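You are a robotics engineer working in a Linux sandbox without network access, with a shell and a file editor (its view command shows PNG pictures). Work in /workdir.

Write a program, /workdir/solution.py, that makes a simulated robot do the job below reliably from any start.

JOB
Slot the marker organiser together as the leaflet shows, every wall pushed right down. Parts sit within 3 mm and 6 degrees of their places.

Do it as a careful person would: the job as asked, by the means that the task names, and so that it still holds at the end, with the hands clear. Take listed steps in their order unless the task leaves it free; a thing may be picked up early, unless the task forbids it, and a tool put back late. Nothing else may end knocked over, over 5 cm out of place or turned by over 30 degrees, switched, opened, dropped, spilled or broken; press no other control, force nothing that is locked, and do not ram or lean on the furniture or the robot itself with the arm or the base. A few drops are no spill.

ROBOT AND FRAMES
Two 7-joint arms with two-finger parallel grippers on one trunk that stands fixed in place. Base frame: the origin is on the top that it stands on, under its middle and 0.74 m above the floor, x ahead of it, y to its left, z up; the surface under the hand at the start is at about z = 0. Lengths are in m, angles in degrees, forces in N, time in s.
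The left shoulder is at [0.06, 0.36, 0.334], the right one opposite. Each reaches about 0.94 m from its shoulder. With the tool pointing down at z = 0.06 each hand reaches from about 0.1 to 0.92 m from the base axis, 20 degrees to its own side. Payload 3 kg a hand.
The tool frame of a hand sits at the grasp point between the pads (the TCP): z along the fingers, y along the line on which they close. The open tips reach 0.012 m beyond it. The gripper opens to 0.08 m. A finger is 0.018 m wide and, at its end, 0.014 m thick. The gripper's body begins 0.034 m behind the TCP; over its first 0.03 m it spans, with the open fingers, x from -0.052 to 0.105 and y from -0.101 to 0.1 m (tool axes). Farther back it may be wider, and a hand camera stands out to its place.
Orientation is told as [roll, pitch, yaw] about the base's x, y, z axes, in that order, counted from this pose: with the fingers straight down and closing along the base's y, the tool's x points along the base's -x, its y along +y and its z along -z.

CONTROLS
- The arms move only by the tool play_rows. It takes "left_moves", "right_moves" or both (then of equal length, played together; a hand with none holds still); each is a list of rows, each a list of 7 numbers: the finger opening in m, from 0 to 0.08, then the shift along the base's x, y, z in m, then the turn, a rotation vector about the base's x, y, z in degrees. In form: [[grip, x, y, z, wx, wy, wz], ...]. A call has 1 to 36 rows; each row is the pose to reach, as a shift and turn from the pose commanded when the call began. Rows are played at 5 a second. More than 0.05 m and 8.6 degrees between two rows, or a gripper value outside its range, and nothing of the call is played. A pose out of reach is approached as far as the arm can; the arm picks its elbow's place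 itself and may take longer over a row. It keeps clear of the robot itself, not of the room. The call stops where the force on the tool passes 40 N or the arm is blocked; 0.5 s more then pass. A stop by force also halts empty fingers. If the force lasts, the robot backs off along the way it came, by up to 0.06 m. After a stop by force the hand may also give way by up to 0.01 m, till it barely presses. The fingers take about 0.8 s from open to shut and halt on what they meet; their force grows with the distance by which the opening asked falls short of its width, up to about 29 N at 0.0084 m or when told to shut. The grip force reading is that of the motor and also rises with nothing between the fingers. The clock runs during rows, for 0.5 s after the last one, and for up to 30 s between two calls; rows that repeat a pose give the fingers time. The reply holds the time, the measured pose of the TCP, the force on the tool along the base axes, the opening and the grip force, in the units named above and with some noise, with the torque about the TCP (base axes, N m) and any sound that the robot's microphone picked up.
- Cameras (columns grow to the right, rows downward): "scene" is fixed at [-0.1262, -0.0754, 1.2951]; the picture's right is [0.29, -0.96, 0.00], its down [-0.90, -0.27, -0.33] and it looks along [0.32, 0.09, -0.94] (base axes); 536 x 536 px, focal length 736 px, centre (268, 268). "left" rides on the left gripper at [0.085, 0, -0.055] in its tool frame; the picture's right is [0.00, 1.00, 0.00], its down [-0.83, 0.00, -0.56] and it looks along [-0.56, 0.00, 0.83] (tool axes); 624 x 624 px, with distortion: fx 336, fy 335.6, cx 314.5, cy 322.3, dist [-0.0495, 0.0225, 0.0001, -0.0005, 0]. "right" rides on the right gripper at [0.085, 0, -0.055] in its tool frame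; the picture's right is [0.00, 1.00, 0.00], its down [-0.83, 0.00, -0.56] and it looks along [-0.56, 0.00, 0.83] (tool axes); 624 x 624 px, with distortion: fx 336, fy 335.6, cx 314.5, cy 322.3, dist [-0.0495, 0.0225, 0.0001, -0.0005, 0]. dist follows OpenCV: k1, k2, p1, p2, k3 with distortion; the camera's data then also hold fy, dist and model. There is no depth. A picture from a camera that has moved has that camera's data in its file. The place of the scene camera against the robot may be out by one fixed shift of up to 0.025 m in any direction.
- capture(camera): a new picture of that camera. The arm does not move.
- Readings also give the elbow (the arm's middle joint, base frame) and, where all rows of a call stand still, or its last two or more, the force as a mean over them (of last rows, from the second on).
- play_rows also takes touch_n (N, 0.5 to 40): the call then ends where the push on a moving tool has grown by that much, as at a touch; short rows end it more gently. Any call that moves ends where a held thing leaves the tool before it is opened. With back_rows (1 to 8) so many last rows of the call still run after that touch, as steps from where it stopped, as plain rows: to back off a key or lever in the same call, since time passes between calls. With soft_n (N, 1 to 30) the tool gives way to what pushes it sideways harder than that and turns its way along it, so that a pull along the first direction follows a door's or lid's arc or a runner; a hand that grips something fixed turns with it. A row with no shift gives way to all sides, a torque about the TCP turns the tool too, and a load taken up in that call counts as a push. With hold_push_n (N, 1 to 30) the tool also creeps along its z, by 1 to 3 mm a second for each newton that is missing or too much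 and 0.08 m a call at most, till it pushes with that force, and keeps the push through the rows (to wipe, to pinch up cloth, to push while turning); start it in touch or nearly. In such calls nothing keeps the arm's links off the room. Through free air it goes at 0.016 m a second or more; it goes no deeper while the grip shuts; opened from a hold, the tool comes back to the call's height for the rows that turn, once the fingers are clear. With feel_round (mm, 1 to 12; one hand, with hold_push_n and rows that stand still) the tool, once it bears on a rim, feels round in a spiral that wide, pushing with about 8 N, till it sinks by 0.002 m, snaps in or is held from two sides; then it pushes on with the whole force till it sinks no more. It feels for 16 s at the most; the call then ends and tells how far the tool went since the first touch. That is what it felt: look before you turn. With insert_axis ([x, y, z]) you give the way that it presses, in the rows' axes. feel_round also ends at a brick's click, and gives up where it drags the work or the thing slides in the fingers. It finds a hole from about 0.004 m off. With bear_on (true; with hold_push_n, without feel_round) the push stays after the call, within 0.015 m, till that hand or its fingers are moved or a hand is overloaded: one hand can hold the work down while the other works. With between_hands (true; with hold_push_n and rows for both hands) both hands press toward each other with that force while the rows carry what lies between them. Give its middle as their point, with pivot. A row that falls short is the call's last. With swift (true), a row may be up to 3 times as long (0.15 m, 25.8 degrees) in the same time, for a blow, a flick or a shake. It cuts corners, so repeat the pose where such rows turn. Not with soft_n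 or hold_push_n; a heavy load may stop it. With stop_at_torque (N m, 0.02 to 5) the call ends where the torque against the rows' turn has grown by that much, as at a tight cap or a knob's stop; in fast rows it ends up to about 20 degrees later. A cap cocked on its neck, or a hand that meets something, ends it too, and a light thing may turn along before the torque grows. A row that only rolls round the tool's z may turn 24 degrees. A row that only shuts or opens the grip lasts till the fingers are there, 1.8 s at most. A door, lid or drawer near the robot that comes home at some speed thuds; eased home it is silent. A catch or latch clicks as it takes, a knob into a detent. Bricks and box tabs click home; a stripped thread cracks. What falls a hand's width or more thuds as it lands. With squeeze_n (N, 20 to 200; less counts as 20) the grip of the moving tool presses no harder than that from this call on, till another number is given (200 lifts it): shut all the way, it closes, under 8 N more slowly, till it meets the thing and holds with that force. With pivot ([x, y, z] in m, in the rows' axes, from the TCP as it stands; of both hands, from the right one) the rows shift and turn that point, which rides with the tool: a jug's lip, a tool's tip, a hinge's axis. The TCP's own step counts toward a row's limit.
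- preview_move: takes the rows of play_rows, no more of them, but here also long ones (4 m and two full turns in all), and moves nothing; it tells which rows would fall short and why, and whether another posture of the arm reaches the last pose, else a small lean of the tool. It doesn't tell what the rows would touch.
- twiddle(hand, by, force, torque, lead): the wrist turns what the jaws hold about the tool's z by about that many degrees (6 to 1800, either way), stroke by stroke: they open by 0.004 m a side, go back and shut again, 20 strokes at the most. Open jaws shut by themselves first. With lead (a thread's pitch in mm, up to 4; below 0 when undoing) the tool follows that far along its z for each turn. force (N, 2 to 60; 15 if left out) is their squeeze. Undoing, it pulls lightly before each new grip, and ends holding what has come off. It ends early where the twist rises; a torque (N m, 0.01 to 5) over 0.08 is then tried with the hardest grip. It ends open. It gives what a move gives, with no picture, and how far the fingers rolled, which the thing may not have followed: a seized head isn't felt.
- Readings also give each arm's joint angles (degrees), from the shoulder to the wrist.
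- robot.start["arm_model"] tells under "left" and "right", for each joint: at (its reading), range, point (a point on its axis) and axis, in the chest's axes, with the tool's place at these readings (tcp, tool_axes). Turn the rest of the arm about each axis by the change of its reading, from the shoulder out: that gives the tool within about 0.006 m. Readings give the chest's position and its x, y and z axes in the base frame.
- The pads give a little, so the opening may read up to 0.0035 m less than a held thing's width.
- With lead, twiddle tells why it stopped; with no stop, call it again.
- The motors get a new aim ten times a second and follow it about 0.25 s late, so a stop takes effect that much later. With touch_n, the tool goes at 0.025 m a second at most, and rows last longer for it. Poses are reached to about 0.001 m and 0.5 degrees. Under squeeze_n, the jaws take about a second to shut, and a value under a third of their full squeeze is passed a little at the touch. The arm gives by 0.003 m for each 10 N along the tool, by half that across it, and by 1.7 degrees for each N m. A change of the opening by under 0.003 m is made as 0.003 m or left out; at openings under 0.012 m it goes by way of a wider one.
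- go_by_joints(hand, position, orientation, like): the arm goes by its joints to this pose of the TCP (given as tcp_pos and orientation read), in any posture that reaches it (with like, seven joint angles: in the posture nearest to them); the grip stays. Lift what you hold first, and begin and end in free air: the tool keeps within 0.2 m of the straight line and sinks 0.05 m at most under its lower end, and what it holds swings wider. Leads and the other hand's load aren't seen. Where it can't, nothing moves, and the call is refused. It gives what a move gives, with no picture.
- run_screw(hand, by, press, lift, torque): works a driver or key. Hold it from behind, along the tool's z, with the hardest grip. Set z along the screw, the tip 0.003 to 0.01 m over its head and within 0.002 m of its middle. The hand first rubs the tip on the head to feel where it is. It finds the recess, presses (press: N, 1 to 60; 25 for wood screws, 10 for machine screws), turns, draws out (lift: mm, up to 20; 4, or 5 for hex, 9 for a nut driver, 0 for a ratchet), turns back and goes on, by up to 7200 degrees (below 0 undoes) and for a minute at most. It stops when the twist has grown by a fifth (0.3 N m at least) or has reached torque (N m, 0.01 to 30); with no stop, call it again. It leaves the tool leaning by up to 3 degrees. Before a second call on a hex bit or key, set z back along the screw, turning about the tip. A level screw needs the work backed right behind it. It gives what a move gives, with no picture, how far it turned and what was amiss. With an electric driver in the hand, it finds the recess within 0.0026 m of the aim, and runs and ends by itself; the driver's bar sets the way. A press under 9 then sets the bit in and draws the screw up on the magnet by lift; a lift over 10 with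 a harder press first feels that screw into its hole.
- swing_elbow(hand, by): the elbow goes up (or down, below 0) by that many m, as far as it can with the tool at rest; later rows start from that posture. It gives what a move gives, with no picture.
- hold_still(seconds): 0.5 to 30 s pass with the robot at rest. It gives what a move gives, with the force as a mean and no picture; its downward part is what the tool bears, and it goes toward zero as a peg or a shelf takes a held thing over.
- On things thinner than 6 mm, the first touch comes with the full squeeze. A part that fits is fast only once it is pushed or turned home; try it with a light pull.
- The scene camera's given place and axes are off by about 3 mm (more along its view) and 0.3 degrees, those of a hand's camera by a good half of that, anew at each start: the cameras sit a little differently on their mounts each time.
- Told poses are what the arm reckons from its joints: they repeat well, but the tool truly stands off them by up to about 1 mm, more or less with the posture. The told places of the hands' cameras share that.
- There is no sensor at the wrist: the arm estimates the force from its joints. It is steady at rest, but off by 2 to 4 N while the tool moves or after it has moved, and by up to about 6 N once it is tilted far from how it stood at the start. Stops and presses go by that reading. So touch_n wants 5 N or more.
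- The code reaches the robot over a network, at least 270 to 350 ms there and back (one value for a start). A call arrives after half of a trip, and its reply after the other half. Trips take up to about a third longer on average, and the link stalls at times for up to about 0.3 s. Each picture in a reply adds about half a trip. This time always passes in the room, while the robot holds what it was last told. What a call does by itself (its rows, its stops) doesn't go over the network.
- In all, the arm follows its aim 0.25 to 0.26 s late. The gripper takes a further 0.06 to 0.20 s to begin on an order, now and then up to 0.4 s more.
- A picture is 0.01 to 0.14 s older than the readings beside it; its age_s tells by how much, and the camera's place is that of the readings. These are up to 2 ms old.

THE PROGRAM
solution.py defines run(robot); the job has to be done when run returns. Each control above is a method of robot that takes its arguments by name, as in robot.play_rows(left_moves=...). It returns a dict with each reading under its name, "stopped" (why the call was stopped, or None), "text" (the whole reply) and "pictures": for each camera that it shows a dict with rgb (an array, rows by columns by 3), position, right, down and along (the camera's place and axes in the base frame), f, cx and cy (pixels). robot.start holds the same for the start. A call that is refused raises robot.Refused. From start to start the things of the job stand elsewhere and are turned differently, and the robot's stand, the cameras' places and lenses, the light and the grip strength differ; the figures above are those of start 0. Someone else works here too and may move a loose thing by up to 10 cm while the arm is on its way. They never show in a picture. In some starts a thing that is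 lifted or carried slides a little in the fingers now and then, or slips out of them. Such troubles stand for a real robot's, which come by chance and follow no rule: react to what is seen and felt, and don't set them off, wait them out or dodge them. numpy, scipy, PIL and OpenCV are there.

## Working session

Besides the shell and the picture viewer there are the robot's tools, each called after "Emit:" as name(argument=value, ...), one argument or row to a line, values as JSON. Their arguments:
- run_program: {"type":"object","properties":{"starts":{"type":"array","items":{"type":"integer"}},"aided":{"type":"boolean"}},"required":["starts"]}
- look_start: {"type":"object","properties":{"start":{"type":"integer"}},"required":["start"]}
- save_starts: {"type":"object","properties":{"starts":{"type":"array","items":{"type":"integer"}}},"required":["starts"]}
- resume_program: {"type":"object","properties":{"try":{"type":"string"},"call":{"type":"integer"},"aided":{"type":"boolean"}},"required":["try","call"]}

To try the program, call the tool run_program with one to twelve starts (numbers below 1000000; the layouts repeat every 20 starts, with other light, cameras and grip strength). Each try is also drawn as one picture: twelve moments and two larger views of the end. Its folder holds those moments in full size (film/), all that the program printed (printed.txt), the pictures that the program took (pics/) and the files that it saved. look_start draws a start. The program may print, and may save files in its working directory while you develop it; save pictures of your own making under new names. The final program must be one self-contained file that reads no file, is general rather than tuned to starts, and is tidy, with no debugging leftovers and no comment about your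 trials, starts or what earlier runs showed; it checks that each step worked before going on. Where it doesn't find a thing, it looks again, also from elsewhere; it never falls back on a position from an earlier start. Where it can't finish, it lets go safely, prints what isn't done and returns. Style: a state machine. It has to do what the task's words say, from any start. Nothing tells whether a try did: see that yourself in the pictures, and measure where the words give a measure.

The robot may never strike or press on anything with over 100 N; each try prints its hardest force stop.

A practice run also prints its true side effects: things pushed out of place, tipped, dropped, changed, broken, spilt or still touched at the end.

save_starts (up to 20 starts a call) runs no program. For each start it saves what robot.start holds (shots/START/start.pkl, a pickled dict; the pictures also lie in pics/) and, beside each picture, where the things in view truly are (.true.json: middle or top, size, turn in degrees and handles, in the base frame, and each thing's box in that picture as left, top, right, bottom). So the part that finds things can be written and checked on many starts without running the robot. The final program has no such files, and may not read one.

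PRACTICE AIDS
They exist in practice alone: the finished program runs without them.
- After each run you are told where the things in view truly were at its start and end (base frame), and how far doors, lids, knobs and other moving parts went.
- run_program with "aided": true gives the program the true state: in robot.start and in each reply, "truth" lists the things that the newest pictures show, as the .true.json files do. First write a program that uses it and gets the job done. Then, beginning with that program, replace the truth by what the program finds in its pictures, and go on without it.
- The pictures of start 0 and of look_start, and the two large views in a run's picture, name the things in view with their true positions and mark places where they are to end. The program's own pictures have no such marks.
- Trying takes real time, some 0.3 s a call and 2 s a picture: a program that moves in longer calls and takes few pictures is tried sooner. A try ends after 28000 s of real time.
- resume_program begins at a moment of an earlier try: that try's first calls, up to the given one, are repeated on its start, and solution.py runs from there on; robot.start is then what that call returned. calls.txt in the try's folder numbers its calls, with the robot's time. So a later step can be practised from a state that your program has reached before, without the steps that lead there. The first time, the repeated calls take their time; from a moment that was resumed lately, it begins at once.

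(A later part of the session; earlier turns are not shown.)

```bash
cd /workdir; cat src/i_job.py
```

```text
# ---------------------------------------------------------------- the job

class Job:
    """The state machine. Each state is a method that gives the next state; any trouble leads to recover."""

    def __init__(self, robot):
        self.bench = Bench()
        self.crew = Crew(robot, self.bench)
        self.planner = Planner(self.crew)
        self.plan = self.focus = self.taken_from = None
        self.tries = collections.Counter()

    def run(self):
        state = self.survey
        while state:
            try:
                state = state()
            except (Trouble, self.crew.robot.Refused) as trouble:
                print(f"{state.__name__}: {trouble}")
                state = self.recover

    def is_high(self, wall):
        return wall.end_heights(self.bench.base).max() > SEATED

    def is_leaning(self, wall):
        return abs(wall.lean(self.bench.base)) > 3

    def mending(self):
        """The state that rights a leaning wall or presses down a high one, with its plan made; or None."""
        for wall in self.bench.built[1:]:
            if self.is_leaning(wall) and not self.bench.braced and self.tries["right", wall] < 3:
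                self.tries["right", wall] += 1
                if plan := self.planner.best([wall], top_grasps):
                    self.plan = plan
                    return self.pick
            if self.is_high(wall) and self.tries["press", wall] < 4:
                self.tries["press", wall] += 1
                if plan := self.planner.pressing(wall):
                    self.plan = plan
                    return self.press
        return None

    def watch(self):
        """Have the other hand's camera look along the wall's place."""
        hand, wall, _ = self.plan
        middle = carry(self.bench.base.pose @ wall.seat, Z * (0.07 if wall.is_cross else 0.03))
        self.crew.watch(hand.other, middle, *((80, 25) if wall.is_cross else (65, 35)))

    def observe(self):
        hand = self.plan.hand
        measure(self.bench, [hand.look(), hand.other.look()], self.crew.load(hand))

    def tool_at(self, height):
        """Where the tool has to be for the held wall to be at a height over its seat."""
        return self.planner.tool_at(self.plan.wall, inv(self.plan.wall.local), height)

    def grip(self, hand, wall, grasp):
        """Move in from the approach, shut the fingers and check that they hold the wall."""
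        pose = wall.pose @ grasp.pose
        hand.go(backed(pose, 0.03), step=0.02)
        if is_across(grasp.pose):
            hand.play(hand.path([backed(pose, -1.5 * MM)], 0.01), touch_n=6)
            if not hand.near(pose):
                raise Trouble(f"the fingers do not get down beside the {wall.name}")
        else:
            hand.go(pose, step=0.02, touch_n=12)
        hand.set_grip(0)
        width = wall.height(grasp.pose[0, 3]) if is_across(grasp.pose) else 4 * MM
        if not max(2 * MM, width - 8 * MM) < hand.opening < grasp.opening - 1.5 * MM:
            raise Trouble(f"the fingers did not close on the {wall.name}")
        wall.put(wall.pose, hand)
        wall.local = clamped(wall.local)[0]
        self.plan = Plan(hand, wall, grasp)

    def survey(self):
        """Find the board, the base and the walls, and how the cameras sit on the hands."""
        crew, bench, again = self.crew, self.bench, self.tries["trouble", 0]
        overviews = []
        for hand in crew.hands:
            hand.go(raised(hand.pose, 0.38), hand.rest, free=True)
        for hand in crew.hands:
            place = 0.38 + 0.02 * again, 0.05 + (0.14 - 0.04 * again) * hand.outward, 0.38 + 0.03 * again
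            hand.go(tool_pose(place, 0, (0, 25)), free=True)
            overviews.append(hand.look())
            hand.go(hand.rest, free=True)
        board = find_board(overviews)
        if board is None:
            raise Trouble("the board is not to be seen")
        bench.set_board(*board)
        for hand, view in zip(crew.hands, overviews):
            hand.tint = hand.tint * colour_cast(view, bench.board)
        views = [View(view.picture, hand.mount, hand.tint) for hand, view in zip(crew.hands, overviews)]
        if not find_base(bench, views):
            raise Trouble("the base is not to be seen")
        for hand in crew.hands:
            side, far_end = 90 * hand.outward, carry(bench.board.pose, (-0.02, -0.2 * hand.outward, 0.03))
            views += crew.tour(hand, carry(bench.base.pose, Z * 0.02),
                               [(180, 75, 0.24), (-side, 70, 0.24), (0, 65, 0.24), (side, 70, 0.24)])
            views += crew.tour(hand, far_end, [(side, 80, 0.33), (180, 75, 0.33)])
            crew.park(hand)
        calibrate(bench, views)
        find_walls(bench, views, bench.long_walls + bench.cross_walls, upright=True)
        calibrate(bench, views)
        bench.add_racks()
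        self.focus = bench.base.pose[:3, 3]
        return self.choose if len(bench.walls) == len(GROOVES) + len(SLOTS) else self.look_again

    def choose(self):
        """Seat a wall that is not home yet, or else plan the leaflet's next step."""
        bench = self.bench
        for hand in sorted(self.crew.hands, key=lambda hand: hand.opening):
            self.crew.park(hand)
        if state := self.mending():
            return state
        if not bench.due():
            return self.inspect
        walls = [wall for wall in bench.due() if wall.local is not None]
        fallen = [wall for wall in walls if wall.pose[2, 2] < 0.98]
        self.plan = (self.planner.best(fallen, lambda wall: top_grasps(wall) + rim_grasps(wall) + edge_grasps(wall))
                     or self.planner.best([wall for wall in walls if wall not in fallen], top_grasps))
        if self.plan is None:
            raise Trouble(f"there is no way to take the {bench.due()[0].name}")
        return self.pick

    def pick(self):
        """Look at the wall from close by, and take hold of it."""
        hand, wall, grasp = self.plan
        bench, in_base = self.bench, wall.host is self.bench.base
        self.focus, hand.grip = carry(wall.pose, wall.points.mean(0)), grasp.opening
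        self.crew.travel(hand, backed(wall.pose @ grasp.pose, APPROACH))
        view = hand.look()
        if in_base:
            measure(bench, [view])
        else:
            search(wall, outlines([wall], [view], bench.things, 12), spread((2, 1, 0.3), (1, 0.2, 0.3)))
            refine([wall], [view], bench.things, {wall: (wall.local, spread((1, 1, 0.3), (0.5, 0.2, 0.5)))})
            if support([wall], [view], bench.things)[0] < BORNE_OUT:
                raise Trouble(f"the {wall.name} is not where it was")
        self.taken_from = wall.pose
        self.grip(hand, wall, grasp)
        return self.insert if in_base else self.bring

    def hand_over(self):
        """Hold the wall out for the other hand to take by its top edge."""
        giver, wall, held_by = self.plan
        taker, meeting = giver.other, self.planner.meeting(giver, wall, inv(wall.local))
        if meeting is None:
            raise Trouble(f"the other hand cannot take the {wall.name}")
        self.crew.travel(giver, meeting.pose @ inv(wall.local))
        views, taker.grip = [giver.look()], meeting.grasp.opening
        measure_held(self.bench, views, wall)
        for distance in (0.14, 0.08):
            self.crew.travel(taker, backed(wall.pose @ meeting.grasp.pose, distance))
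            views.append(taker.look())
            measure_held(self.bench, views, wall)
        self.grip(taker, wall, meeting.grasp)
        giver.set_grip(held_by.opening)
        giver.go(backed(giver.pose, 0.1), step=0.02)
        self.crew.park(giver)
        return self.bring

    def bring(self):
        """Carry the wall over its place, see that the base is still there, and come down near it."""
        hand, wall, _ = self.plan
        if not self.planner.can_insert(hand, wall, inv(wall.local)) and self.planner.meeting(hand, wall, inv(wall.local)):
            return self.hand_over
        top = max(thing.local[2, 3] * (thing.host is not None) + thing.shape.high[2] for thing in self.bench.built)
        self.crew.travel(hand, self.tool_at(top - wall.seat[2, 3] + 0.025))
        self.focus = self.bench.base.pose[:3, 3]
        measure(self.bench, [hand.look()])
        if not wall.is_cross:
            hand.go(self.tool_at(wall.entry + 0.025), step=0.02)
        return self.insert

    def insert(self):
        """Line the wall up under both cameras, push it home and let go."""
        hand, wall, _ = self.plan
        bench = self.bench
        self.watch()
        self.observe()
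        if wall.end_heights(bench.base).min() > wall.entry:
            hand.go(self.tool_at(wall.entry + 12 * MM), self.tool_at(wall.entry + 6 * MM), step=0.02)
            self.observe()
            hand.go(self.tool_at(wall.entry + 2.5 * MM))
        if self.planner.needs_helper(wall):
            self.thread(hand, wall)
        elif wall.is_cross:
            hand.lower(self.tool_at(0), LAP, 18)
        hand.lower(self.tool_at(0), -4 * MM, 18, wiggle=True)
        self.observe()
        if not bench.adopt(wall):
            raise Trouble(f"the {wall.name} does not go in")
        hand.set_grip(SLACK_GRIP)
        hand.go(backed(hand.pose, APPROACH))
        self.observe()
        return self.choose

    def thread(self, hand, wall):
        """Pass the first cross wall down the slots while the other hand keeps the tallest wall upright."""
        helper, rear = hand.other, self.bench.long_walls[0]
        if hand.lower(self.tool_at(0), 66 * MM, 18) > 68 * MM:
            raise Trouble("the cross wall does not enter its slot")
        grasp = self.planner.steadying_grasp(helper, wall, inv(wall.local))
        if grasp is None:
            return
        pose = self.bench.base.pose @ rear.seat @ grasp.pose
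        away = shifted(backed(pose, 0.1), Z * 0.03)
        helper.grip = grasp.opening
        helper.go(raised(away, helper.pose[2, 3]), away)
        helper.go(backed(pose, 0.03), pose, step=0.02)
        helper.set_grip(0.008)
        hand.lower(self.tool_at(0), LAP, 18)
        hand.lower(self.tool_at(0), LAP / 2, 18, wiggle=True)
        helper.set_grip(grasp.opening)
        helper.go(backed(pose, 0.03), away, step=0.02)
        helper.grip = 0.08
        helper.go(shifted(away, Z * 0.05))

    def press(self):
        """Push a wall right down with two fingertips on its top edge."""
        hand, wall, grasp = self.plan
        self.focus, hand.grip = self.bench.base.pose[:3, 3], grasp.opening
        self.crew.travel(hand, self.planner.tool_at(wall, grasp.pose, wall.end_heights(self.bench.base).max() + 0.05))
        self.watch()
        self.observe()
        goal, height = self.planner.tool_at(wall, grasp.pose, 0), wall.end_heights(self.bench.base).max()
        hand.go(shifted(goal, Z * (height + 3 * MM)), step=0.02, touch_n=12)
        hand.lower(goal, -6 * MM, 22 + 2 * self.tries["press", wall], wiggle=True)
        hand.go(shifted(hand.pose, Z * 0.05))
        self.observe()
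        return self.choose

    def recover(self):
        """Get the hands clear after any trouble, keeping only a wall that is still held in free air."""
        crew, bench = self.crew, self.bench
        step = len(bench.built) - 1
        self.tries["trouble", step] += 1
        if self.tries["trouble", step] > 7:
            return self.finish
        if self.focus is None:
            return self.survey
        for hand in sorted(crew.hands, key=lambda hand: crew.load(hand) is not None):
            wall = crew.load(hand)
            if wall:
                self.focus = carry(wall.pose, wall.points.mean(0))
                if hand.opening < 2 * MM:
                    wall.put(None)
                elif not bench.adopt(wall):
                    if not crew.has_room(carry(wall.local, wall.points), [hand.pose], 0.015, [wall]):
                        hand.go(shifted(hand.pose, Z * 0.03), step=0.01)
                    continue
            crew.withdraw(hand)
        return self.look_again

    def look_again(self):
        """Look round the place of the trouble, and then all over the board, till everything is found."""
        crew, bench = self.crew, self.bench
        free = [hand for hand in crew.hands if not crew.load(hand)]
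        places = [np.r_[self.focus[:2], 0.04]] + [carry(bench.board.pose, (0, y, 0.04)) for y in (0, 0.22, -0.22)]
        views, turn = [hand.look() for hand in crew.hands if hand not in free], 15 * sum(self.tries.values())
        for hand in free:
            crew.park(hand)
        for place in places:
            for hand in free:
                side = 90 * hand.outward
                sights = [(side - 40, 55, 0.32), (side + 40, 55, 0.32)]
                if len(free) > 1:
                    sights += [(180 + turn % 40 - 20, 75, 0.3), (side, 85, 0.3)]
                views += crew.tour(hand, place, sights)
                crew.park(hand)
            if take_stock(bench, views):
                break
        while any(bench.adopt(wall) for wall in bench.due() if wall in bench.loose):
            pass
        return self.choose if len(free) > 1 else self.bring

    def inspect(self):
        """Check the finished organiser from both sides and from above."""
        crew, bench, views = self.crew, self.bench, []
        for hand in crew.hands:
            side = 90 * hand.outward
            views += crew.tour(hand, carry(bench.base.pose, Z * 0.06),
                               [(side, 60, 0.26), (0.7 * side, 35, 0.28), (1.7 * side, 65, 0.26)])
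            crew.park(hand)
        measure(bench, views)
        for wall in bench.built[1:]:
            if support([wall], views, bench.things)[0] < 0.7 * BORNE_OUT:
                raise Trouble(f"the {wall.name} is not in its place")
        return self.mending() or self.finish

    def finish(self):
        """Put back anything still held, say what is not done and move both hands clear."""
        crew, bench = self.crew, self.bench
        for wall in bench.long_walls + bench.cross_walls:
            if wall.host is not bench.base:
                print(f"Not done: the {wall.name} is not in the base.")
            elif self.is_high(wall) or self.is_leaning(wall):
                print(f"Not done: the {wall.name} is not right down and upright.")
        for hand in crew.hands:
            with contextlib.suppress(Trouble, crew.robot.Refused):
                if wall := crew.load(hand):
                    pose = self.taken_from @ inv(wall.local)
                    hand.play(hand.path(crew.overpass(hand, pose), 0.02))
                    hand.play(hand.path([pose], 0.01), touch_n=6)
                    wall.put(wall.pose)
                crew.withdraw(hand)
                crew.park(hand)


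def run(robot):
    Job(robot).run()
```

```bash
cd /workdir; cat my/lg.sh; grep -n '^!!' runs/035_start25/log.txt runs/035_start40/log.txt; cat runs/035_start25/printed.txt; cat runs/035_start40/printed.txt; cat dev.py; nproc; free -m
```

```text
#!/bin/sh
# lg.sh RUN from to : compact log
awk -v a=$2 -v b=$3 '{ if ($1 ~ /^[0-9]+$/) n=$1; if (n>=a && n<=b) print }' /workdir/runs/$1/log.txt | grep -v -e ' preview' -e ' cap ' -e cpu | sed -e 's/ M \[[^]]*\]//' -e 's/\[[-0-9, ]*\]  *$//' -e 's/, /,/g' -e 's/-0\.0\([],]\)/0\1/g' -e 's/\([[,]\)0\.0\([],]\)/\10\2/g' -e 's/ t=[0-9.]*//' | cut -c1-${4:-260}
runs/035_start25/log.txt:209:!! the right hand fell short
runs/035_start25/log.txt:487:!! the right hand fell short
runs/035_start25/log.txt:573:!! stopped in row 8 (right hand): the held thing left the tool; the commanded pose is now the measured one
runs/035_start25/log.txt:673:!! the right hand fell short
runs/035_start40/log.txt:342:!! the right hand fell short
runs/035_start40/log.txt:514:!! there is no way to take the cross wall
runs/035_start40/log.txt:558:!! the cross wall is not where it was
runs/035_start40/log.txt:604:!! stopped in row 4 (right hand): the held thing left the tool; the commanded pose is now the measured one
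 Rb Lr press-Rr press-Rr [170 press: the right hand fell short] recover look_again Lo hand_over Ly hand_over press-Ry Rc [391 insert: the right hand fell short] recover look_again press-Rc Rc [460 bring: stopped in row 8 (right hand): the held thing left the tool; the comma] recover look_again Rc [543 insert: the right hand fell short]
 Rb Rr Ro Ry Rc [276 insert: the right hand fell short] recover look_again press-Rc press-Rc press-Rc press-Rc [417 choose: there is no way to take the cross wall] recover look_again Rc [452 pick: the cross wall is not where it was] recover look_again Rc [487 bring: stopped in row 4 (right hand): the held thing left the tool; the comma]
import sys,glob,pickle,time
sys.path.insert(0,'/workdir')
for f in sorted(glob.glob('/workdir/src/*.py')): exec(compile(open(f).read(),f,'exec'))
from tools import load
def draw(view,outlines,out=None,scale=2,crop=None):
    im=cv2.resize(view.picture['rgb'][:,:,::-1],None,fx=scale,fy=scale,interpolation=cv2.INTER_CUBIC)
    for o in outlines:
        if not o.count or o.view is not view: continue
        f,m=o.match(np.zeros(o.count),1.5)
        for p,n,ff,mm in zip(o.pixels,o.normal,f,m):
            q=(p+0.5)*scale-0.5
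            cv2.circle(im,tuple(np.round(q*8).astype(int)),10,(0,255,0) if ff>0.25 else (0,0,255),-1,cv2.LINE_AA,3)
    im=np.rot90(im,2).copy()
    if out: cv2.imwrite(out,im)
    return im
np.set_printoptions(precision=2,suppress=True,linewidth=200)
def show6(v): return np.r_[v[:3]/MM,v[3:]/DEG].round(2)
def dview(d,mounts):
    side=d.get('side'); v=View(d['pic'],mounts[side],getattr(mounts[side],'tint',DAYLIGHT)); r=d['reply']
    v.screens=[x for s in ('left','right') for x in hand_solids(tool_pose_r(r,s),r[s+'_gripper_width'])]
    return v
def tool_pose_r(reply,side):
    return frame(reply[side+'_tcp_pos'],*reply[side+'_orientation'])@np.diag([-1,1,-1,1.])
def from_truth(t):
    n=t['name']; c=t['centre']
    if 'base' in n: return Thing('base',frame([c[0],c[1],0.009],yaw=t['yaw']+90),base_plate(),'walnut')
    if 'cross' in n: return Thing('cross',frame([c[0],c[1],t['foot_top_z'][0]],yaw=t['yaw']),cross_wall(),'birch')
    if 'long' in n: k=n.split()[0]; return Thing(k,frame([c[0],c[1],t['foot_top_z'][0]],yaw=t['yaw']),long_wall(HEIGHTS[k]),k)
def wire(view,items,scale=1.5):
    im=cv2.resize(view.picture['rgb'][:,:,::-1],None,fx=scale,fy=scale,interpolation=cv2.INTER_CUBIC)
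    for pose,shape,col in items:
        uv,ok=view.project(carry(pose,shape.edges[:,0]))
        for p in uv[ok]: cv2.circle(im,tuple(np.round(((p+.5)*scale-.5)*8).astype(int)),7,col,-1,cv2.LINE_AA,3)
    return np.rot90(im,2).copy()

def setup(D):
    mounts={s:Thing('m',np.eye(4)) for s in('left','right')}; V=lambda n:dview(load(f'{D}/{n}.pkl'),mounts)
    B=Bench(); tops=[V('left_top'),V('right_top')]; B.set_board(*find_board(tops))
    for v in tops: v.mount.tint=DAYLIGHT*colour_cast(v,B.board)
    T={}
    for n in ('left_top','right_top'):
        for t in load(f'{D}/{n}.pkl')['truth']: T[(t['name'],tuple(t['centre']))]=t
    return B,mounts,V,list(T.values())

class FakeRobot: pass
def ck(path):
    G=globals(); robot=FakeRobot()
    class U(pickle.Unpickler):
        def persistent_load(s,i): return robot if i=='robot' else G[i]
    return U(open(path,'rb')).load()
def jviews(job,D,ns):
    H={h.side:h for h in job.crew.hands}; out=[]
    for n in ns:
        d=load(f'{D}/p{n:03d}.pkl'); h=H[d['side']]; v=View(d['pic'],h.mount,h.tint); r=d['reply']; v.n=n; v.truth=d['truth']
        v.screens=[x for s in ('left','right') for x in hand_solids(tool_pose_r(r,s),r[s+'_gripper_width'])]; out.append(v)
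    return out
def pics(D,a,b): return [n for n in range(a,b+1) if glob.glob(f'{D}/p{n:03d}.pkl')]
def wsheet(views,things,cols=3,scale=0.8,out='my/c.png'):
    ims=[]
    for v in views:
        im=wire(v,[(t.pose,t.shape,(0,255,0)) for t in things],scale); cv2.putText(im,str(v.n),(5,18),0,0.6,(0,0,255),2); ims.append(im)
    while len(ims)%cols: ims.append(ims[0]*0)
    cv2.imwrite(out,np.vstack([np.hstack(ims[i:i+cols]) for i in range(0,len(ims),cols)]))
2
               total        used        free      shared  buff/cache   available
Mem:            3984         333        3572          13         307        3650
Swap:              0           0           0
```

```bash
cd /workdir; my/lg.sh 035_start25 162 172 200; echo ...; my/lg.sh 035_start25 345 395 230; echo; my/lg.sh 035_start25 500 545 230
```

```text
   measure [314.8,147.1,8.8,0,0,0] b[0.3,-0.1,0.4,0.2,0.3,-0.1] r[-0.2,0,0.9,0.2,1.0,0.1] sup 0.72
163 r 3 [0.3346,0.1473,0.1151] [-0.2,-0.1,-179.9] F [0.8,-0.6,1.3] w 0.0798 
164 r 10 [0.3353,0.147,0.1105] [-0.2,-0.1,-179.9] F [0.9,-0.3,0.7] w 0.0798 
165 r 10 [0.335,0.1479,0.1095] [0.1,0.5,-179.9] F [0.5,-2.2,7.0] w 0.0798 
166 r 10 [0.3358,0.1479,0.1096] [0.1,0.1,-180.0] F [-0.3,-3.5,16.1] w 0.0798 
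167 r 10 [0.3357,0.1482,0.1096] [0.1,0.1,179.7] F [0.9,-4.2,21.9] w 0.08 
168 r 10 [0.3358,0.1482,0.1096] [0.1,-0.1,179.7] F [-0.4,-6.0,26.2] w 0.08 
169 r 1 [0.3348,0.1482,0.1097] [0.1,-0.2,179.7] F [1.7,0.8,9.2] w 0.08 
170 r 2 [0.3334,0.1461,0.1544] [-0.1,-0.4,179.7] F [-0.1,0.1,-1.4] w 0.0798 
!! the right hand fell short
== recover 170
== look_again 170
171 l 11 [0.4503,0.4199,0.5802] [0.2,0,-99.9] F [0.4,1.5,0.9] w 0.08 
172 r 10 [0.3922,-0.1369,0.3673] [-0.3,-0.2,140.2] F [0.4,0.7,-1.5] w 0.0798 
...
   measure [315.1,149.7,9.2,0,0,-0.3] b[0,0,0,0.1,0,0] r[0,0,0.2,-0.2,0.1,0] o[0,0.0,0.2,0.5,0,-0.1] y[0,0,0.1,-0.1,0,0.0] sup 0.73
== insert 345
347 l 12 [0.3446,0.3185,0.2389] [-0.1,-39.6,-100.1] F [2.1,0.8,0.9] w 0.08 
348 l swing_elbow [0.3447,0.3186,0.2391] [-0.1,-39.6,-100.1] F [2.1,0.8,0.9] w 0.08 
   measure [314.9,149.7,9.3,0,0,-0.3] b[0.1,-0.1,-0.3,0.1,0.1,-0.1] r[0.1,0,-0.1,-0.1,0.1,0.1] o[0.1,0,0,0.4,0,0] y[0.1,0,-0.1,0,0,0.0] sup 0.66 held [2.3,-0.3,107.8,0.2,0.1,0.2] 0.63
351 r 2 [0.3541,0.1495,0.1835] [0.2,0.2,0] F [1.0,-0.5,-0.6] w 0.004 
   measure [315.0,150.0,9.1,0,0,-0.3] b[0.1,-0.1,-0.2,0.1,0.1,-0.1] r[0.1,0,0,-0.2,0.1,0.1] o[0.1,0,0.1,0.4,0,-0.1] y[0.1,0,0,0,0,0.1] sup 0.66 held [-0.3,-0.3,89.0,0.2,0.1,0.2] 0.61
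354 r 1 [0.3545,0.1494,0.1801] [-0.3,0.4,-0.5] F [0.9,-0.6,0.7] w 0.004 
355 r 2 [0.3549,0.1503,0.1756] [-0.4,-0.1,-0.5] F [0.7,-0.6,0.2] w 0.004 
356 r 2 [0.3542,0.1502,0.1721] [0.1,0.1,0] F [1.1,-1.5,4.9] w 0.004 
357 r 2 [0.3549,0.1498,0.17] [0.3,-0.1,0] F [1.3,-0.8,7.5] w 0.004 
358 r 2 [0.354,0.1504,0.1669] [-0.2,-0.3,0] F [1.5,-1.8,7.7] w 0.004 
359 r 2 [0.3538,0.1504,0.1642] [0.1,-0.2,-0.5] F [1.3,-1.6,8.2] w 0.004 
360 r 2 [0.3546,0.1505,0.161] [-0.2,0,-0.4] F [0.7,-1.2,8.3] w 0.004 
361 r 1 [0.3544,0.15,0.161] [0,0.3,0] F [1.0,-0.9,5.2] w 0.004 
362 l 33 [0.376,0.3319,0.1361] [-0.4,84.9,89.1] F [1.2,1.6,3.3] w 0.0297 
363 l 6 [0.3757,0.2327,0.0985] [0.7,84.9,90.5] F [1.5,2.4,1.0] w 0.0297 
364 l 1 [0.3756,0.2329,0.0985] [0.6,84.9,90.5] F [1.5,2.4,1.2] w 0.0075 
365 r 2 [0.3545,0.1497,0.1578] [0.2,0.3,-0.3] F [0.2,0.3,6.4] w 0.004 
366 r 2 [0.3545,0.1495,0.1538] [-0.1,0.3,-0.3] F [0,0.8,7.8] w 0.004 
367 r 2 [0.3547,0.15,0.1494] [-0.1,0.3,-0.3] F [0.5,0.3,8.5] w 0.004 
368 r 2 [0.3533,0.1501,0.1431] [-0.2,0.5,-0.3] F [-1.0,-0.1,5.4] w 0.004 
369 r 2 [0.3537,0.1503,0.1397] [-0.2,0.1,0.2] F [-0.2,-1.1,6.8] w 0.004 
370 r 2 [0.355,0.1496,0.1357] [0,0.2,-0.3] F [1.2,0.2,7.6] w 0.004 
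371 r 2 [0.3552,0.15,0.1313] [0,0.2,-0.3] F [1.4,-0.4,7.4] w 0.004 
372 r 2 [0.3547,0.15,0.127] [0,0.0,-0.3] F [2.5,-0.4,6.6] w 0.004 
373 r 2 [0.3548,0.1498,0.1225] [0,0.2,-0.3] F [1.6,0.3,7.1] w 0.004 
374 r 2 [0.3548,0.1502,0.1179] [0.1,0.5,0] F [1.5,-0.5,7.3] w 0.004 
375 r 2 [0.3539,0.1497,0.1152] [0.1,0.1,-0.1] F [1.5,0.5,7.5] w 0.004 
376 r 10 [0.3557,0.1502,0.1127] [0.1,-0.3,-0.1] F [2.9,-1.6,9.7] w 0.004 
377 r 10 [0.354,0.1498,0.1064] [0,-0.1,-0.1] F [3.3,1.6,6.2] w 0.004 
378 r 10 [0.3538,0.1499,0.1043] [-0.1,0,-0.2] F [3.2,-1.1,6.8] w 0.004 
379 l 1 [0.3753,0.2331,0.0987] [0.3,84.9,90.1] F [2.3,2.4,1.9] w 0.03 
380 l 6 [0.3758,0.3325,0.137] [0.9,84.9,90.8] F [0.6,0,0.7] w 0.03 
381 l 2 [0.3754,0.3322,0.1868] [0.8,84.8,90.7] F [-0.1,1.5,0.8] w 0.0798 
382 r 10 [0.3536,0.1501,0.1] [-0.1,0.2,-0.1] F [0.8,-0.4,6.7] w 0.004 
383 r 10 [0.3535,0.1503,0.0995] [-0.1,0.1,-0.1] F [-3.1,-3.8,16.0] w 0.004 
384 r 10 [0.354,0.1507,0.0977] [-0.1,-0.1,-0.1] F [-2.4,-3.7,16.4] w 0.004 
385 r 10 [0.3538,0.1503,0.0972] [0,-0.2,0] F [-1.6,-1.4,16.8] w 0.004 
386 r 10 [0.3537,0.1504,0.0965] [0.2,0.4,-0.2] F [-3.4,-2.6,19.4] w 0.004 
387 r 1 [0.3538,0.1501,0.0964] [0.1,0.6,-0.3] F [-0.4,1.3,8.1] w 0.004 
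   measure [315.2,150.3,9.4,0,0,-0.2] b[0,0.0,0,-3.0,0.1,0] r[0.1,0,0.2,-2.7,0,0.1] o[0.1,0,0.3,-2.7,0,-0.1] y[0,0.1,0.2,-2.4,0,0.0] sup 0.71 held [-1.2,0.1,1.7,0.1,0.3,-0.1] 0.76
390 r 1 [0.354,0.1496,0.0962] [0.1,0.6,-0.3] F [0.7,-0.5,-0.5] w 0.014 
391 r 2 [0.3547,0.1472,0.1617] [0.1,0.6,-0.3] F [1.3,0.7,-0.7] w 0.014 
!! the right hand fell short
== recover 391
== look_again 391
392 l 10 [0.3951,0.3555,0.2882] [-55.9,36.0,21.2] F [2.5,-0.4,-0.1] w 0.0798 
393 l 9 [0.4142,0.3778,0.3891] [-40.9,-4.9,-5.8] F [0.9,0,-1.2] w 0.0798 
394 l 9 [0.4337,0.4001,0.4904] [-10.9,-15.8,-55.0] F [0.7,1.5,-0.2] w 0.0798 
395 l 9 [0.4507,0.4196,0.5803] [0.2,0.3,-99.9] F [2.4,1.2,-0.6] w 0.0798 

500 r 11 [0.3528,-0.0091,0.2031] [0,0.1,0.1] F [0.9,-0.1,-1.8] w 0.004 
501 r 11 [0.3563,0.1881,0.2104] [-0.1,0.1,-0.4] F [1.0,-1.1,-1.5] w 0.004 
502 r swing_elbow [0.3567,0.1878,0.2111] [-0.1,0,-0.4] F [2.0,-0.7,-0.8] w 0.004 
   measure [316.2,149.5,9.1,0,0,-0.2] b[0.1,-0.1,-0.1,-2.2,0,0.0] r[0,0,0,-1.7,0,0.0] o[0,0.0,0.1,-1.7,0,0] y[0,0,0.1,-1.8,0,0.0] c[-0.1,0,0.2,0.1,-0.1,0] sup 0.73
== insert 503
505 l 12 [0.3457,0.3549,0.2388] [0.4,-40.2,-100.4] F [0.3,-0.9,1.6] w 0.0798 
506 l swing_elbow [0.3458,0.3547,0.2388] [0.4,-40.1,-100.4] F [0.3,-1.0,1.6] w 0.0798 
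   measure [316.8,149.7,9.6,0,0,-0.2] b[0.1,-0.2,-0.4,-2.3,0.1,0] r[0.1,0,-0.1,-1.8,0.1,0.1] o[0.1,0,0,-1.8,0.1,0] y[0.1,0,-0.1,-1.9,0,0.0] c[0,0,-0.1,0.1,0,0] sup 0.69 held [0.2,2.2,111.1,-0.1,-0.2,-0.2] 0.64
509 r 2 [0.3566,0.1855,0.189] [-0.1,0,0.1] F [1.7,0.8,0.4] w 0.004 
   measure [316.5,150.2,9.5,0,0,-0.2] b[0.1,-0.2,-0.3,-2.3,0.1,0] r[0.1,0,0.0,-1.9,0.1,0.1] o[0.1,0.1,0.1,-1.8,0.1,-0.1] y[0.1,0,0.0,-1.9,0,0.0] c[0,0,0,0.1,0,0] sup 0.7 held [-0.1,-0.9,88.8,-0.1,-0.2,0.3] 0.6
512 r 1 [0.3572,0.1863,0.1852] [0.1,0.5,-0.4] F [1.3,0.1,-0.1] w 0.004 
513 r 2 [0.3575,0.1861,0.1815] [0.1,0.5,-0.4] F [1.3,0.4,0.1] w 0.004 
514 r 2 [0.3562,0.1857,0.1775] [0,-0.1,0.1] F [1.4,0.9,3.1] w 0.004 
515 r 2 [0.3579,0.1864,0.1739] [0,0.3,0] F [1.0,-0.3,4.3] w 0.004 
516 r 2 [0.3567,0.1866,0.1704] [-0.1,0.1,-0.6] F [1.0,-1.3,4.6] w 0.004 
517 r 2 [0.3562,0.1861,0.1658] [0.1,-0.1,-0.1] F [0.2,0.7,5.0] w 0.004 
518 r 2 [0.3574,0.1863,0.1622] [-0.2,0.6,-0.1] F [-0.5,0,5.0] w 0.004 
519 r 2 [0.3569,0.186,0.1579] [0.2,0.4,-0.1] F [1.6,0.1,5.1] w 0.004 
520 r 2 [0.3572,0.186,0.1542] [0.2,0.4,-0.1] F [2.3,-1.3,5.2] w 0.004 
521 r 2 [0.3569,0.1863,0.1506] [-0.2,0,-0.1] F [2.0,0,3.1] w 0.004 
522 r 2 [0.3569,0.186,0.1462] [0.1,0.4,-0.1] F [1.6,1.3,4.4] w 0.004 
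523 r 2 [0.3574,0.1862,0.1424] [-0.1,0.5,-0.1] F [1.6,-0.4,4.2] w 0.004 
524 r 2 [0.3567,0.1862,0.1381] [-0.1,0,-0.1] F [1.6,-0.4,4.8] w 0.004 
525 r 2 [0.3569,0.1863,0.1342] [-0.1,0,-0.1] F [1.0,-0.1,3.3] w 0.004 
526 r 2 [0.3572,0.1859,0.1298] [0.1,0.5,-0.2] F [1.6,0.4,4.5] w 0.004 
527 r 2 [0.3571,0.1858,0.1263] [0.2,0.5,-0.3] F [2.4,0.8,5.4] w 0.004 
528 r 2 [0.3571,0.1863,0.1224] [0,0.2,-0.2] F [2.1,-0.8,4.6] w 0.004 
529 r 2 [0.3569,0.186,0.1212] [0.1,0.1,-0.2] F [2.8,0.9,4.7] w 0.004 
530 r 10 [0.3568,0.1867,0.1192] [-0.2,0.1,-0.2] F [1.3,-1.3,10.5] w 0.004 
531 r 10 [0.357,0.1869,0.119] [-0.1,0,-0.1] F [-0.3,-4.7,18.8] w 0.004 
532 r 10 [0.3583,0.1861,0.1116] [-0.1,-0.1,-0.2] F [2.3,1.3,4.6] w 0.004 
533 r 10 [0.3565,0.1856,0.1068] [0.1,0.1,-0.3] F [3.7,1.5,2.2] w 0.004 
534 r 10 [0.3568,0.1856,0.1024] [0.1,0.2,-0.3] F [3.7,1.0,4.9] w 0.004 
535 r 10 [0.3568,0.1863,0.1012] [-0.1,0.3,-0.1] F [1.2,-1.2,9.1] w 0.004 
536 r 10 [0.357,0.1865,0.099] [0,0.3,-0.1] F [-1.7,-3.9,15.5] w 0.004 
537 r 10 [0.3571,0.1867,0.0983] [0,0.5,0] F [-1.7,-5.1,18.6] w 0.004 
538 r 10 [0.3572,0.1868,0.0982] [0.1,0.5,0] F [0.8,-3.5,20.4] w 0.004 
539 r 1 [0.3572,0.1866,0.0982] [0,0.5,-0.1] F [3.1,0.5,9.7] w 0.004 
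   measure [315.9,150.4,9.3,0,0,-0.2] b[0.1,0,0,-2.2,0.1,0] r[0.1,0,0.1,-1.9,0,0.1] o[0.1,0,0.2,-2.0,0.1,0] y[0,0.1,-0.3,-2.0,0,0.0] c[0,0,0.1,0.1,-0.1,0] sup 0.69 held [0.2,0.2,-1.6,0,0.1,0.1] 0.62
542 r 1 [0.3572,0.1861,0.0978] [0.2,0.3,-0.1] F [0.8,-0.2,0.1] w 0.014 
543 r 2 [0.3564,0.1846,0.1627] [-0.2,0.4,-0.1] F [1.8,-0.4,-2.0] w 0.014 
!! the right hand fell short
```

```bash
cd /workdir; my/lg.sh 035_start40 215 278 230
```

```text
215 r 10 [0.4498,-0.4201,0.5796] [0.1,0.3,99.8] F [-3.4,-1.0,1.8] w 0.0137 
216 r swing_elbow [0.4496,-0.42,0.5797] [0.1,0.3,99.8] F [-3.5,-1.0,2.0] w 0.0137 
217 l 7 [0.379,0.2864,0.3987] [-4.4,-14.3,-116.8] F [-1.1,0,0.8] w 0.08 
218 l 7 [0.4497,0.4201,0.5801] [0.1,-0.2,-100.0] F [-1.2,1.3,-0.4] w 0.08 
== pick 219 right cross wall [40.0,0,72.4,0,0.0,0]
220 r 9 [0.3724,-0.2436,0.351] [0.1,0.3,46.6] F [-1.8,-2.7,0.3] w 0.0137 
221 r 8 [0.3039,-0.0871,0.151] [-0.1,-0.1,0] F [-1.8,-0.7,1.2] w 0.0137 
223 r 3 [0.3055,-0.087,0.1108] [-0.1,-0.1,0] F [-2.5,-3.0,0.8] w 0.0137 
224 r 2 [0.3048,-0.0879,0.0806] [-0.4,0.1,-0.3] F [-5.1,-3.1,1.5] w 0.0137 
225 r 1 [0.305,-0.0876,0.081] [-0.4,0.1,-0.3] F [-4.9,-3.3,1.8] w 0.004 
== bring 225
226 r 7 [0.3046,-0.0675,0.2027] [-0.4,0.1,-0.3] F [-3.7,-1.7,1.2] w 0.004 
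227 r swing_elbow [0.3047,-0.0679,0.2022] [-0.4,0.2,-0.3] F [-4.0,-0.7,2.0] w 0.004 
228 r 7 [0.3037,0.0505,0.2092] [0,0.1,-0.3] F [-3.8,-2.0,0.2] w 0.004 
   measure [264.7,51.6,9.0,0,0,-0.1] b[0,0,0,0,0.1,0] r[0,0,0,0.1,0,0] o[-0.1,0,0.5,0.2,-0.1,0] y[0.1,0,0.1,0.4,0.1,0] sup 0.71
== insert 229
231 l 7 [0.3814,0.3062,0.3933] [-1.7,-21.7,-105.0] F [-0.5,1.0,1.6] w 0.08 
232 l swing_elbow [0.3813,0.3065,0.3938] [-1.7,-21.7,-105.0] F [0.1,0.3,1.8] w 0.08 
233 l 6 [0.3233,0.2127,0.2384] [0,-39.6,-109.8] F [-2.3,1.8,3.9] w 0.08 
   measure [264.1,50.3,9.3,0,0,-0.1] b[0.1,0,-0.4,0.1,0.1,0.1] r[0.1,0,-0.3,0.1,0.1,0] o[0,0.1,0.3,0.1,-0.1,0] y[0.2,0,-0.1,0.3,0.1,0] sup 0.68 held [0.1,0.4,107.5,0,-0.1,-0.3] 0.69
236 r 2 [0.3042,0.0508,0.1903] [0,0.1,0.1] F [-2.5,-1.6,1.9] w 0.004 
   measure [264.4,50.5,9.2,0,0,-0.1] b[0.1,0,-0.4,0.1,0.1,0] r[0.1,0,-0.3,0.2,0.1,0] o[0,0,0.4,0.1,-0.1,0] y[0.2,0,0,0.3,0.1,0] sup 0.67 held [0.1,0.3,88.6,0,-0.1,0.2] 0.64
239 r 1 [0.3039,0.0493,0.1871] [0,0.1,0.2] F [-2.9,-1.6,2.2] w 0.004 
240 r 2 [0.3047,0.0504,0.1831] [-0.3,0.4,-0.4] F [-2.6,-1.0,3.4] w 0.004 
241 r 2 [0.3047,0.0503,0.1798] [-0.1,0.1,-0.1] F [-2.9,-1.7,5.8] w 0.004 
242 r 2 [0.3046,0.0508,0.1762] [0.1,0,-0.1] F [-3.2,-2.8,8.0] w 0.004 
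243 r 2 [0.304,0.0506,0.1738] [0.2,-0.1,-0.1] F [-3.5,-1.8,10.5] w 0.004 
244 r 2 [0.3044,0.0512,0.1707] [-0.2,0.2,-0.1] F [-3.9,-2.6,9.1] w 0.004 
245 r 2 [0.3041,0.0511,0.1682] [-0.1,0.1,-0.1] F [-3.6,-1.5,10.8] w 0.004 
246 r 1 [0.3039,0.0499,0.1684] [0,0.4,0] F [-3.4,0.4,4.7] w 0.004 
247 l 35 [0.325,0.2327,0.1363] [-3.5,84.8,86.7] F [-2.7,-2.2,2.5] w 0.0302 
248 l 6 [0.3242,0.1331,0.0985] [1.5,85.0,91.2] F [-1.0,1.1,4.0] w 0.0302 
249 l 1 [0.3242,0.1332,0.0986] [1.3,85.0,91.0] F [-1.0,1.2,3.9] w 0.0085 
250 r 2 [0.304,0.0503,0.1654] [0.3,0.1,-0.2] F [-3.3,-1.9,9.2] w 0.004 
251 r 2 [0.3049,0.0508,0.1613] [0.1,0.5,-0.2] F [-4.0,-1.7,12.1] w 0.004 
252 r 2 [0.3045,0.0502,0.1584] [0.3,0.4,-0.2] F [-2.5,-1.3,12.3] w 0.004 
253 r 2 [0.3044,0.0507,0.1552] [-0.3,0.3,0.2] F [-3.4,-1.0,12.3] w 0.004 
254 r 2 [0.3033,0.0504,0.1506] [-0.2,0.4,0.2] F [-3.7,0.3,9.5] w 0.004 
255 r 2 [0.3042,0.0506,0.1468] [-0.1,0.5,-0.3] F [-2.8,-1.3,9.2] w 0.004 
256 r 2 [0.3048,0.0502,0.1432] [0.3,0.2,-0.3] F [-2.8,-0.5,11.0] w 0.004 
257 r 2 [0.3049,0.0501,0.1393] [0.1,-0.1,0.1] F [-2.2,-0.7,9.7] w 0.004 
258 r 2 [0.3052,0.0508,0.1358] [-0.2,0,0.0] F [-2.1,-1.4,11.4] w 0.004 
259 r 2 [0.3038,0.0508,0.1318] [-0.1,0.4,0] F [-1.5,-0.2,12.1] w 0.004 
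260 r 2 [0.3046,0.0505,0.1286] [0,0.5,0] F [-2.5,0.7,11.4] w 0.004 
261 r 2 [0.3043,0.0503,0.1249] [0.1,0.2,-0.2] F [-1.7,-0.8,9.2] w 0.004 
262 r 2 [0.3041,0.0503,0.1219] [0.1,0.2,-0.1] F [-0.8,-1.8,9.1] w 0.004 
263 r 10 [0.3042,0.0505,0.1216] [0.2,0,-0.1] F [-4.3,-2.9,20.7] w 0.004 
264 r 10 [0.3045,0.0506,0.1215] [0.1,0,-0.1] F [-2.9,-2.9,22.4] w 0.004 
265 r 10 [0.3051,0.051,0.1212] [0.1,-0.1,-0.1] F [-4.4,-4.1,27.9] w 0.004 
266 r 1 [0.305,0.0505,0.1213] [0,-0.1,-0.1] F [0.1,-1.2,11.8] w 0.004 
267 l 1 [0.3242,0.133,0.0985] [1.2,85.0,90.9] F [-0.3,0,3.3] w 0.0305 
268 l 6 [0.3247,0.2341,0.137] [1.7,84.9,91.4] F [-0.4,-1.2,1.9] w 0.0305 
269 l 2 [0.3249,0.2325,0.1871] [-1.3,85.3,89.0] F [-3.3,-0.6,3.2] w 0.0799 
270 r 10 [0.3046,0.0509,0.121] [0,0.0,-0.1] F [-3.3,-3.2,24.1] w 0.004 
271 r 10 [0.3046,0.0508,0.1208] [0.2,-0.1,-0.1] F [-2.5,-2.4,27.6] w 0.004 
272 r 1 [0.3044,0.0504,0.1211] [0.2,-0.1,-0.1] F [-0.4,0.3,16.9] w 0.004 
   measure [265.6,50.5,8.6,0,0,-0.2] b[0,0,-0.3,-1.9,0,0] r[0.1,0,0.1,-0.3,0.1,0] o[0.1,0,0.7,-0.2,-0.2,0.1] y[0.1,0.1,0.2,-0.9,0,0] sup 0.71 held [-1.5,0.3,20.9,0.2,-0.2,0] 0.54
275 r 1 [0.3041,0.0501,0.121] [0.2,0,-0.2] F [-2.5,-0.8,1.4] w 0.014 
276 r 2 [0.3019,0.0495,0.1857] [-0.2,0.6,-0.1] F [-1.2,-1.9,1.7] w 0.014 
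!! the right hand fell short
== recover 276
== look_again 276
277 l 10 [0.3571,0.2809,0.2887] [-55.8,35.7,21.9] F [-1.9,0.7,3.3] w 0.0799 
278 l 9 [0.3893,0.329,0.389] [-41.0,-5.3,-5.6] F [-0.6,1.0,0.2] w 0.0799 
```

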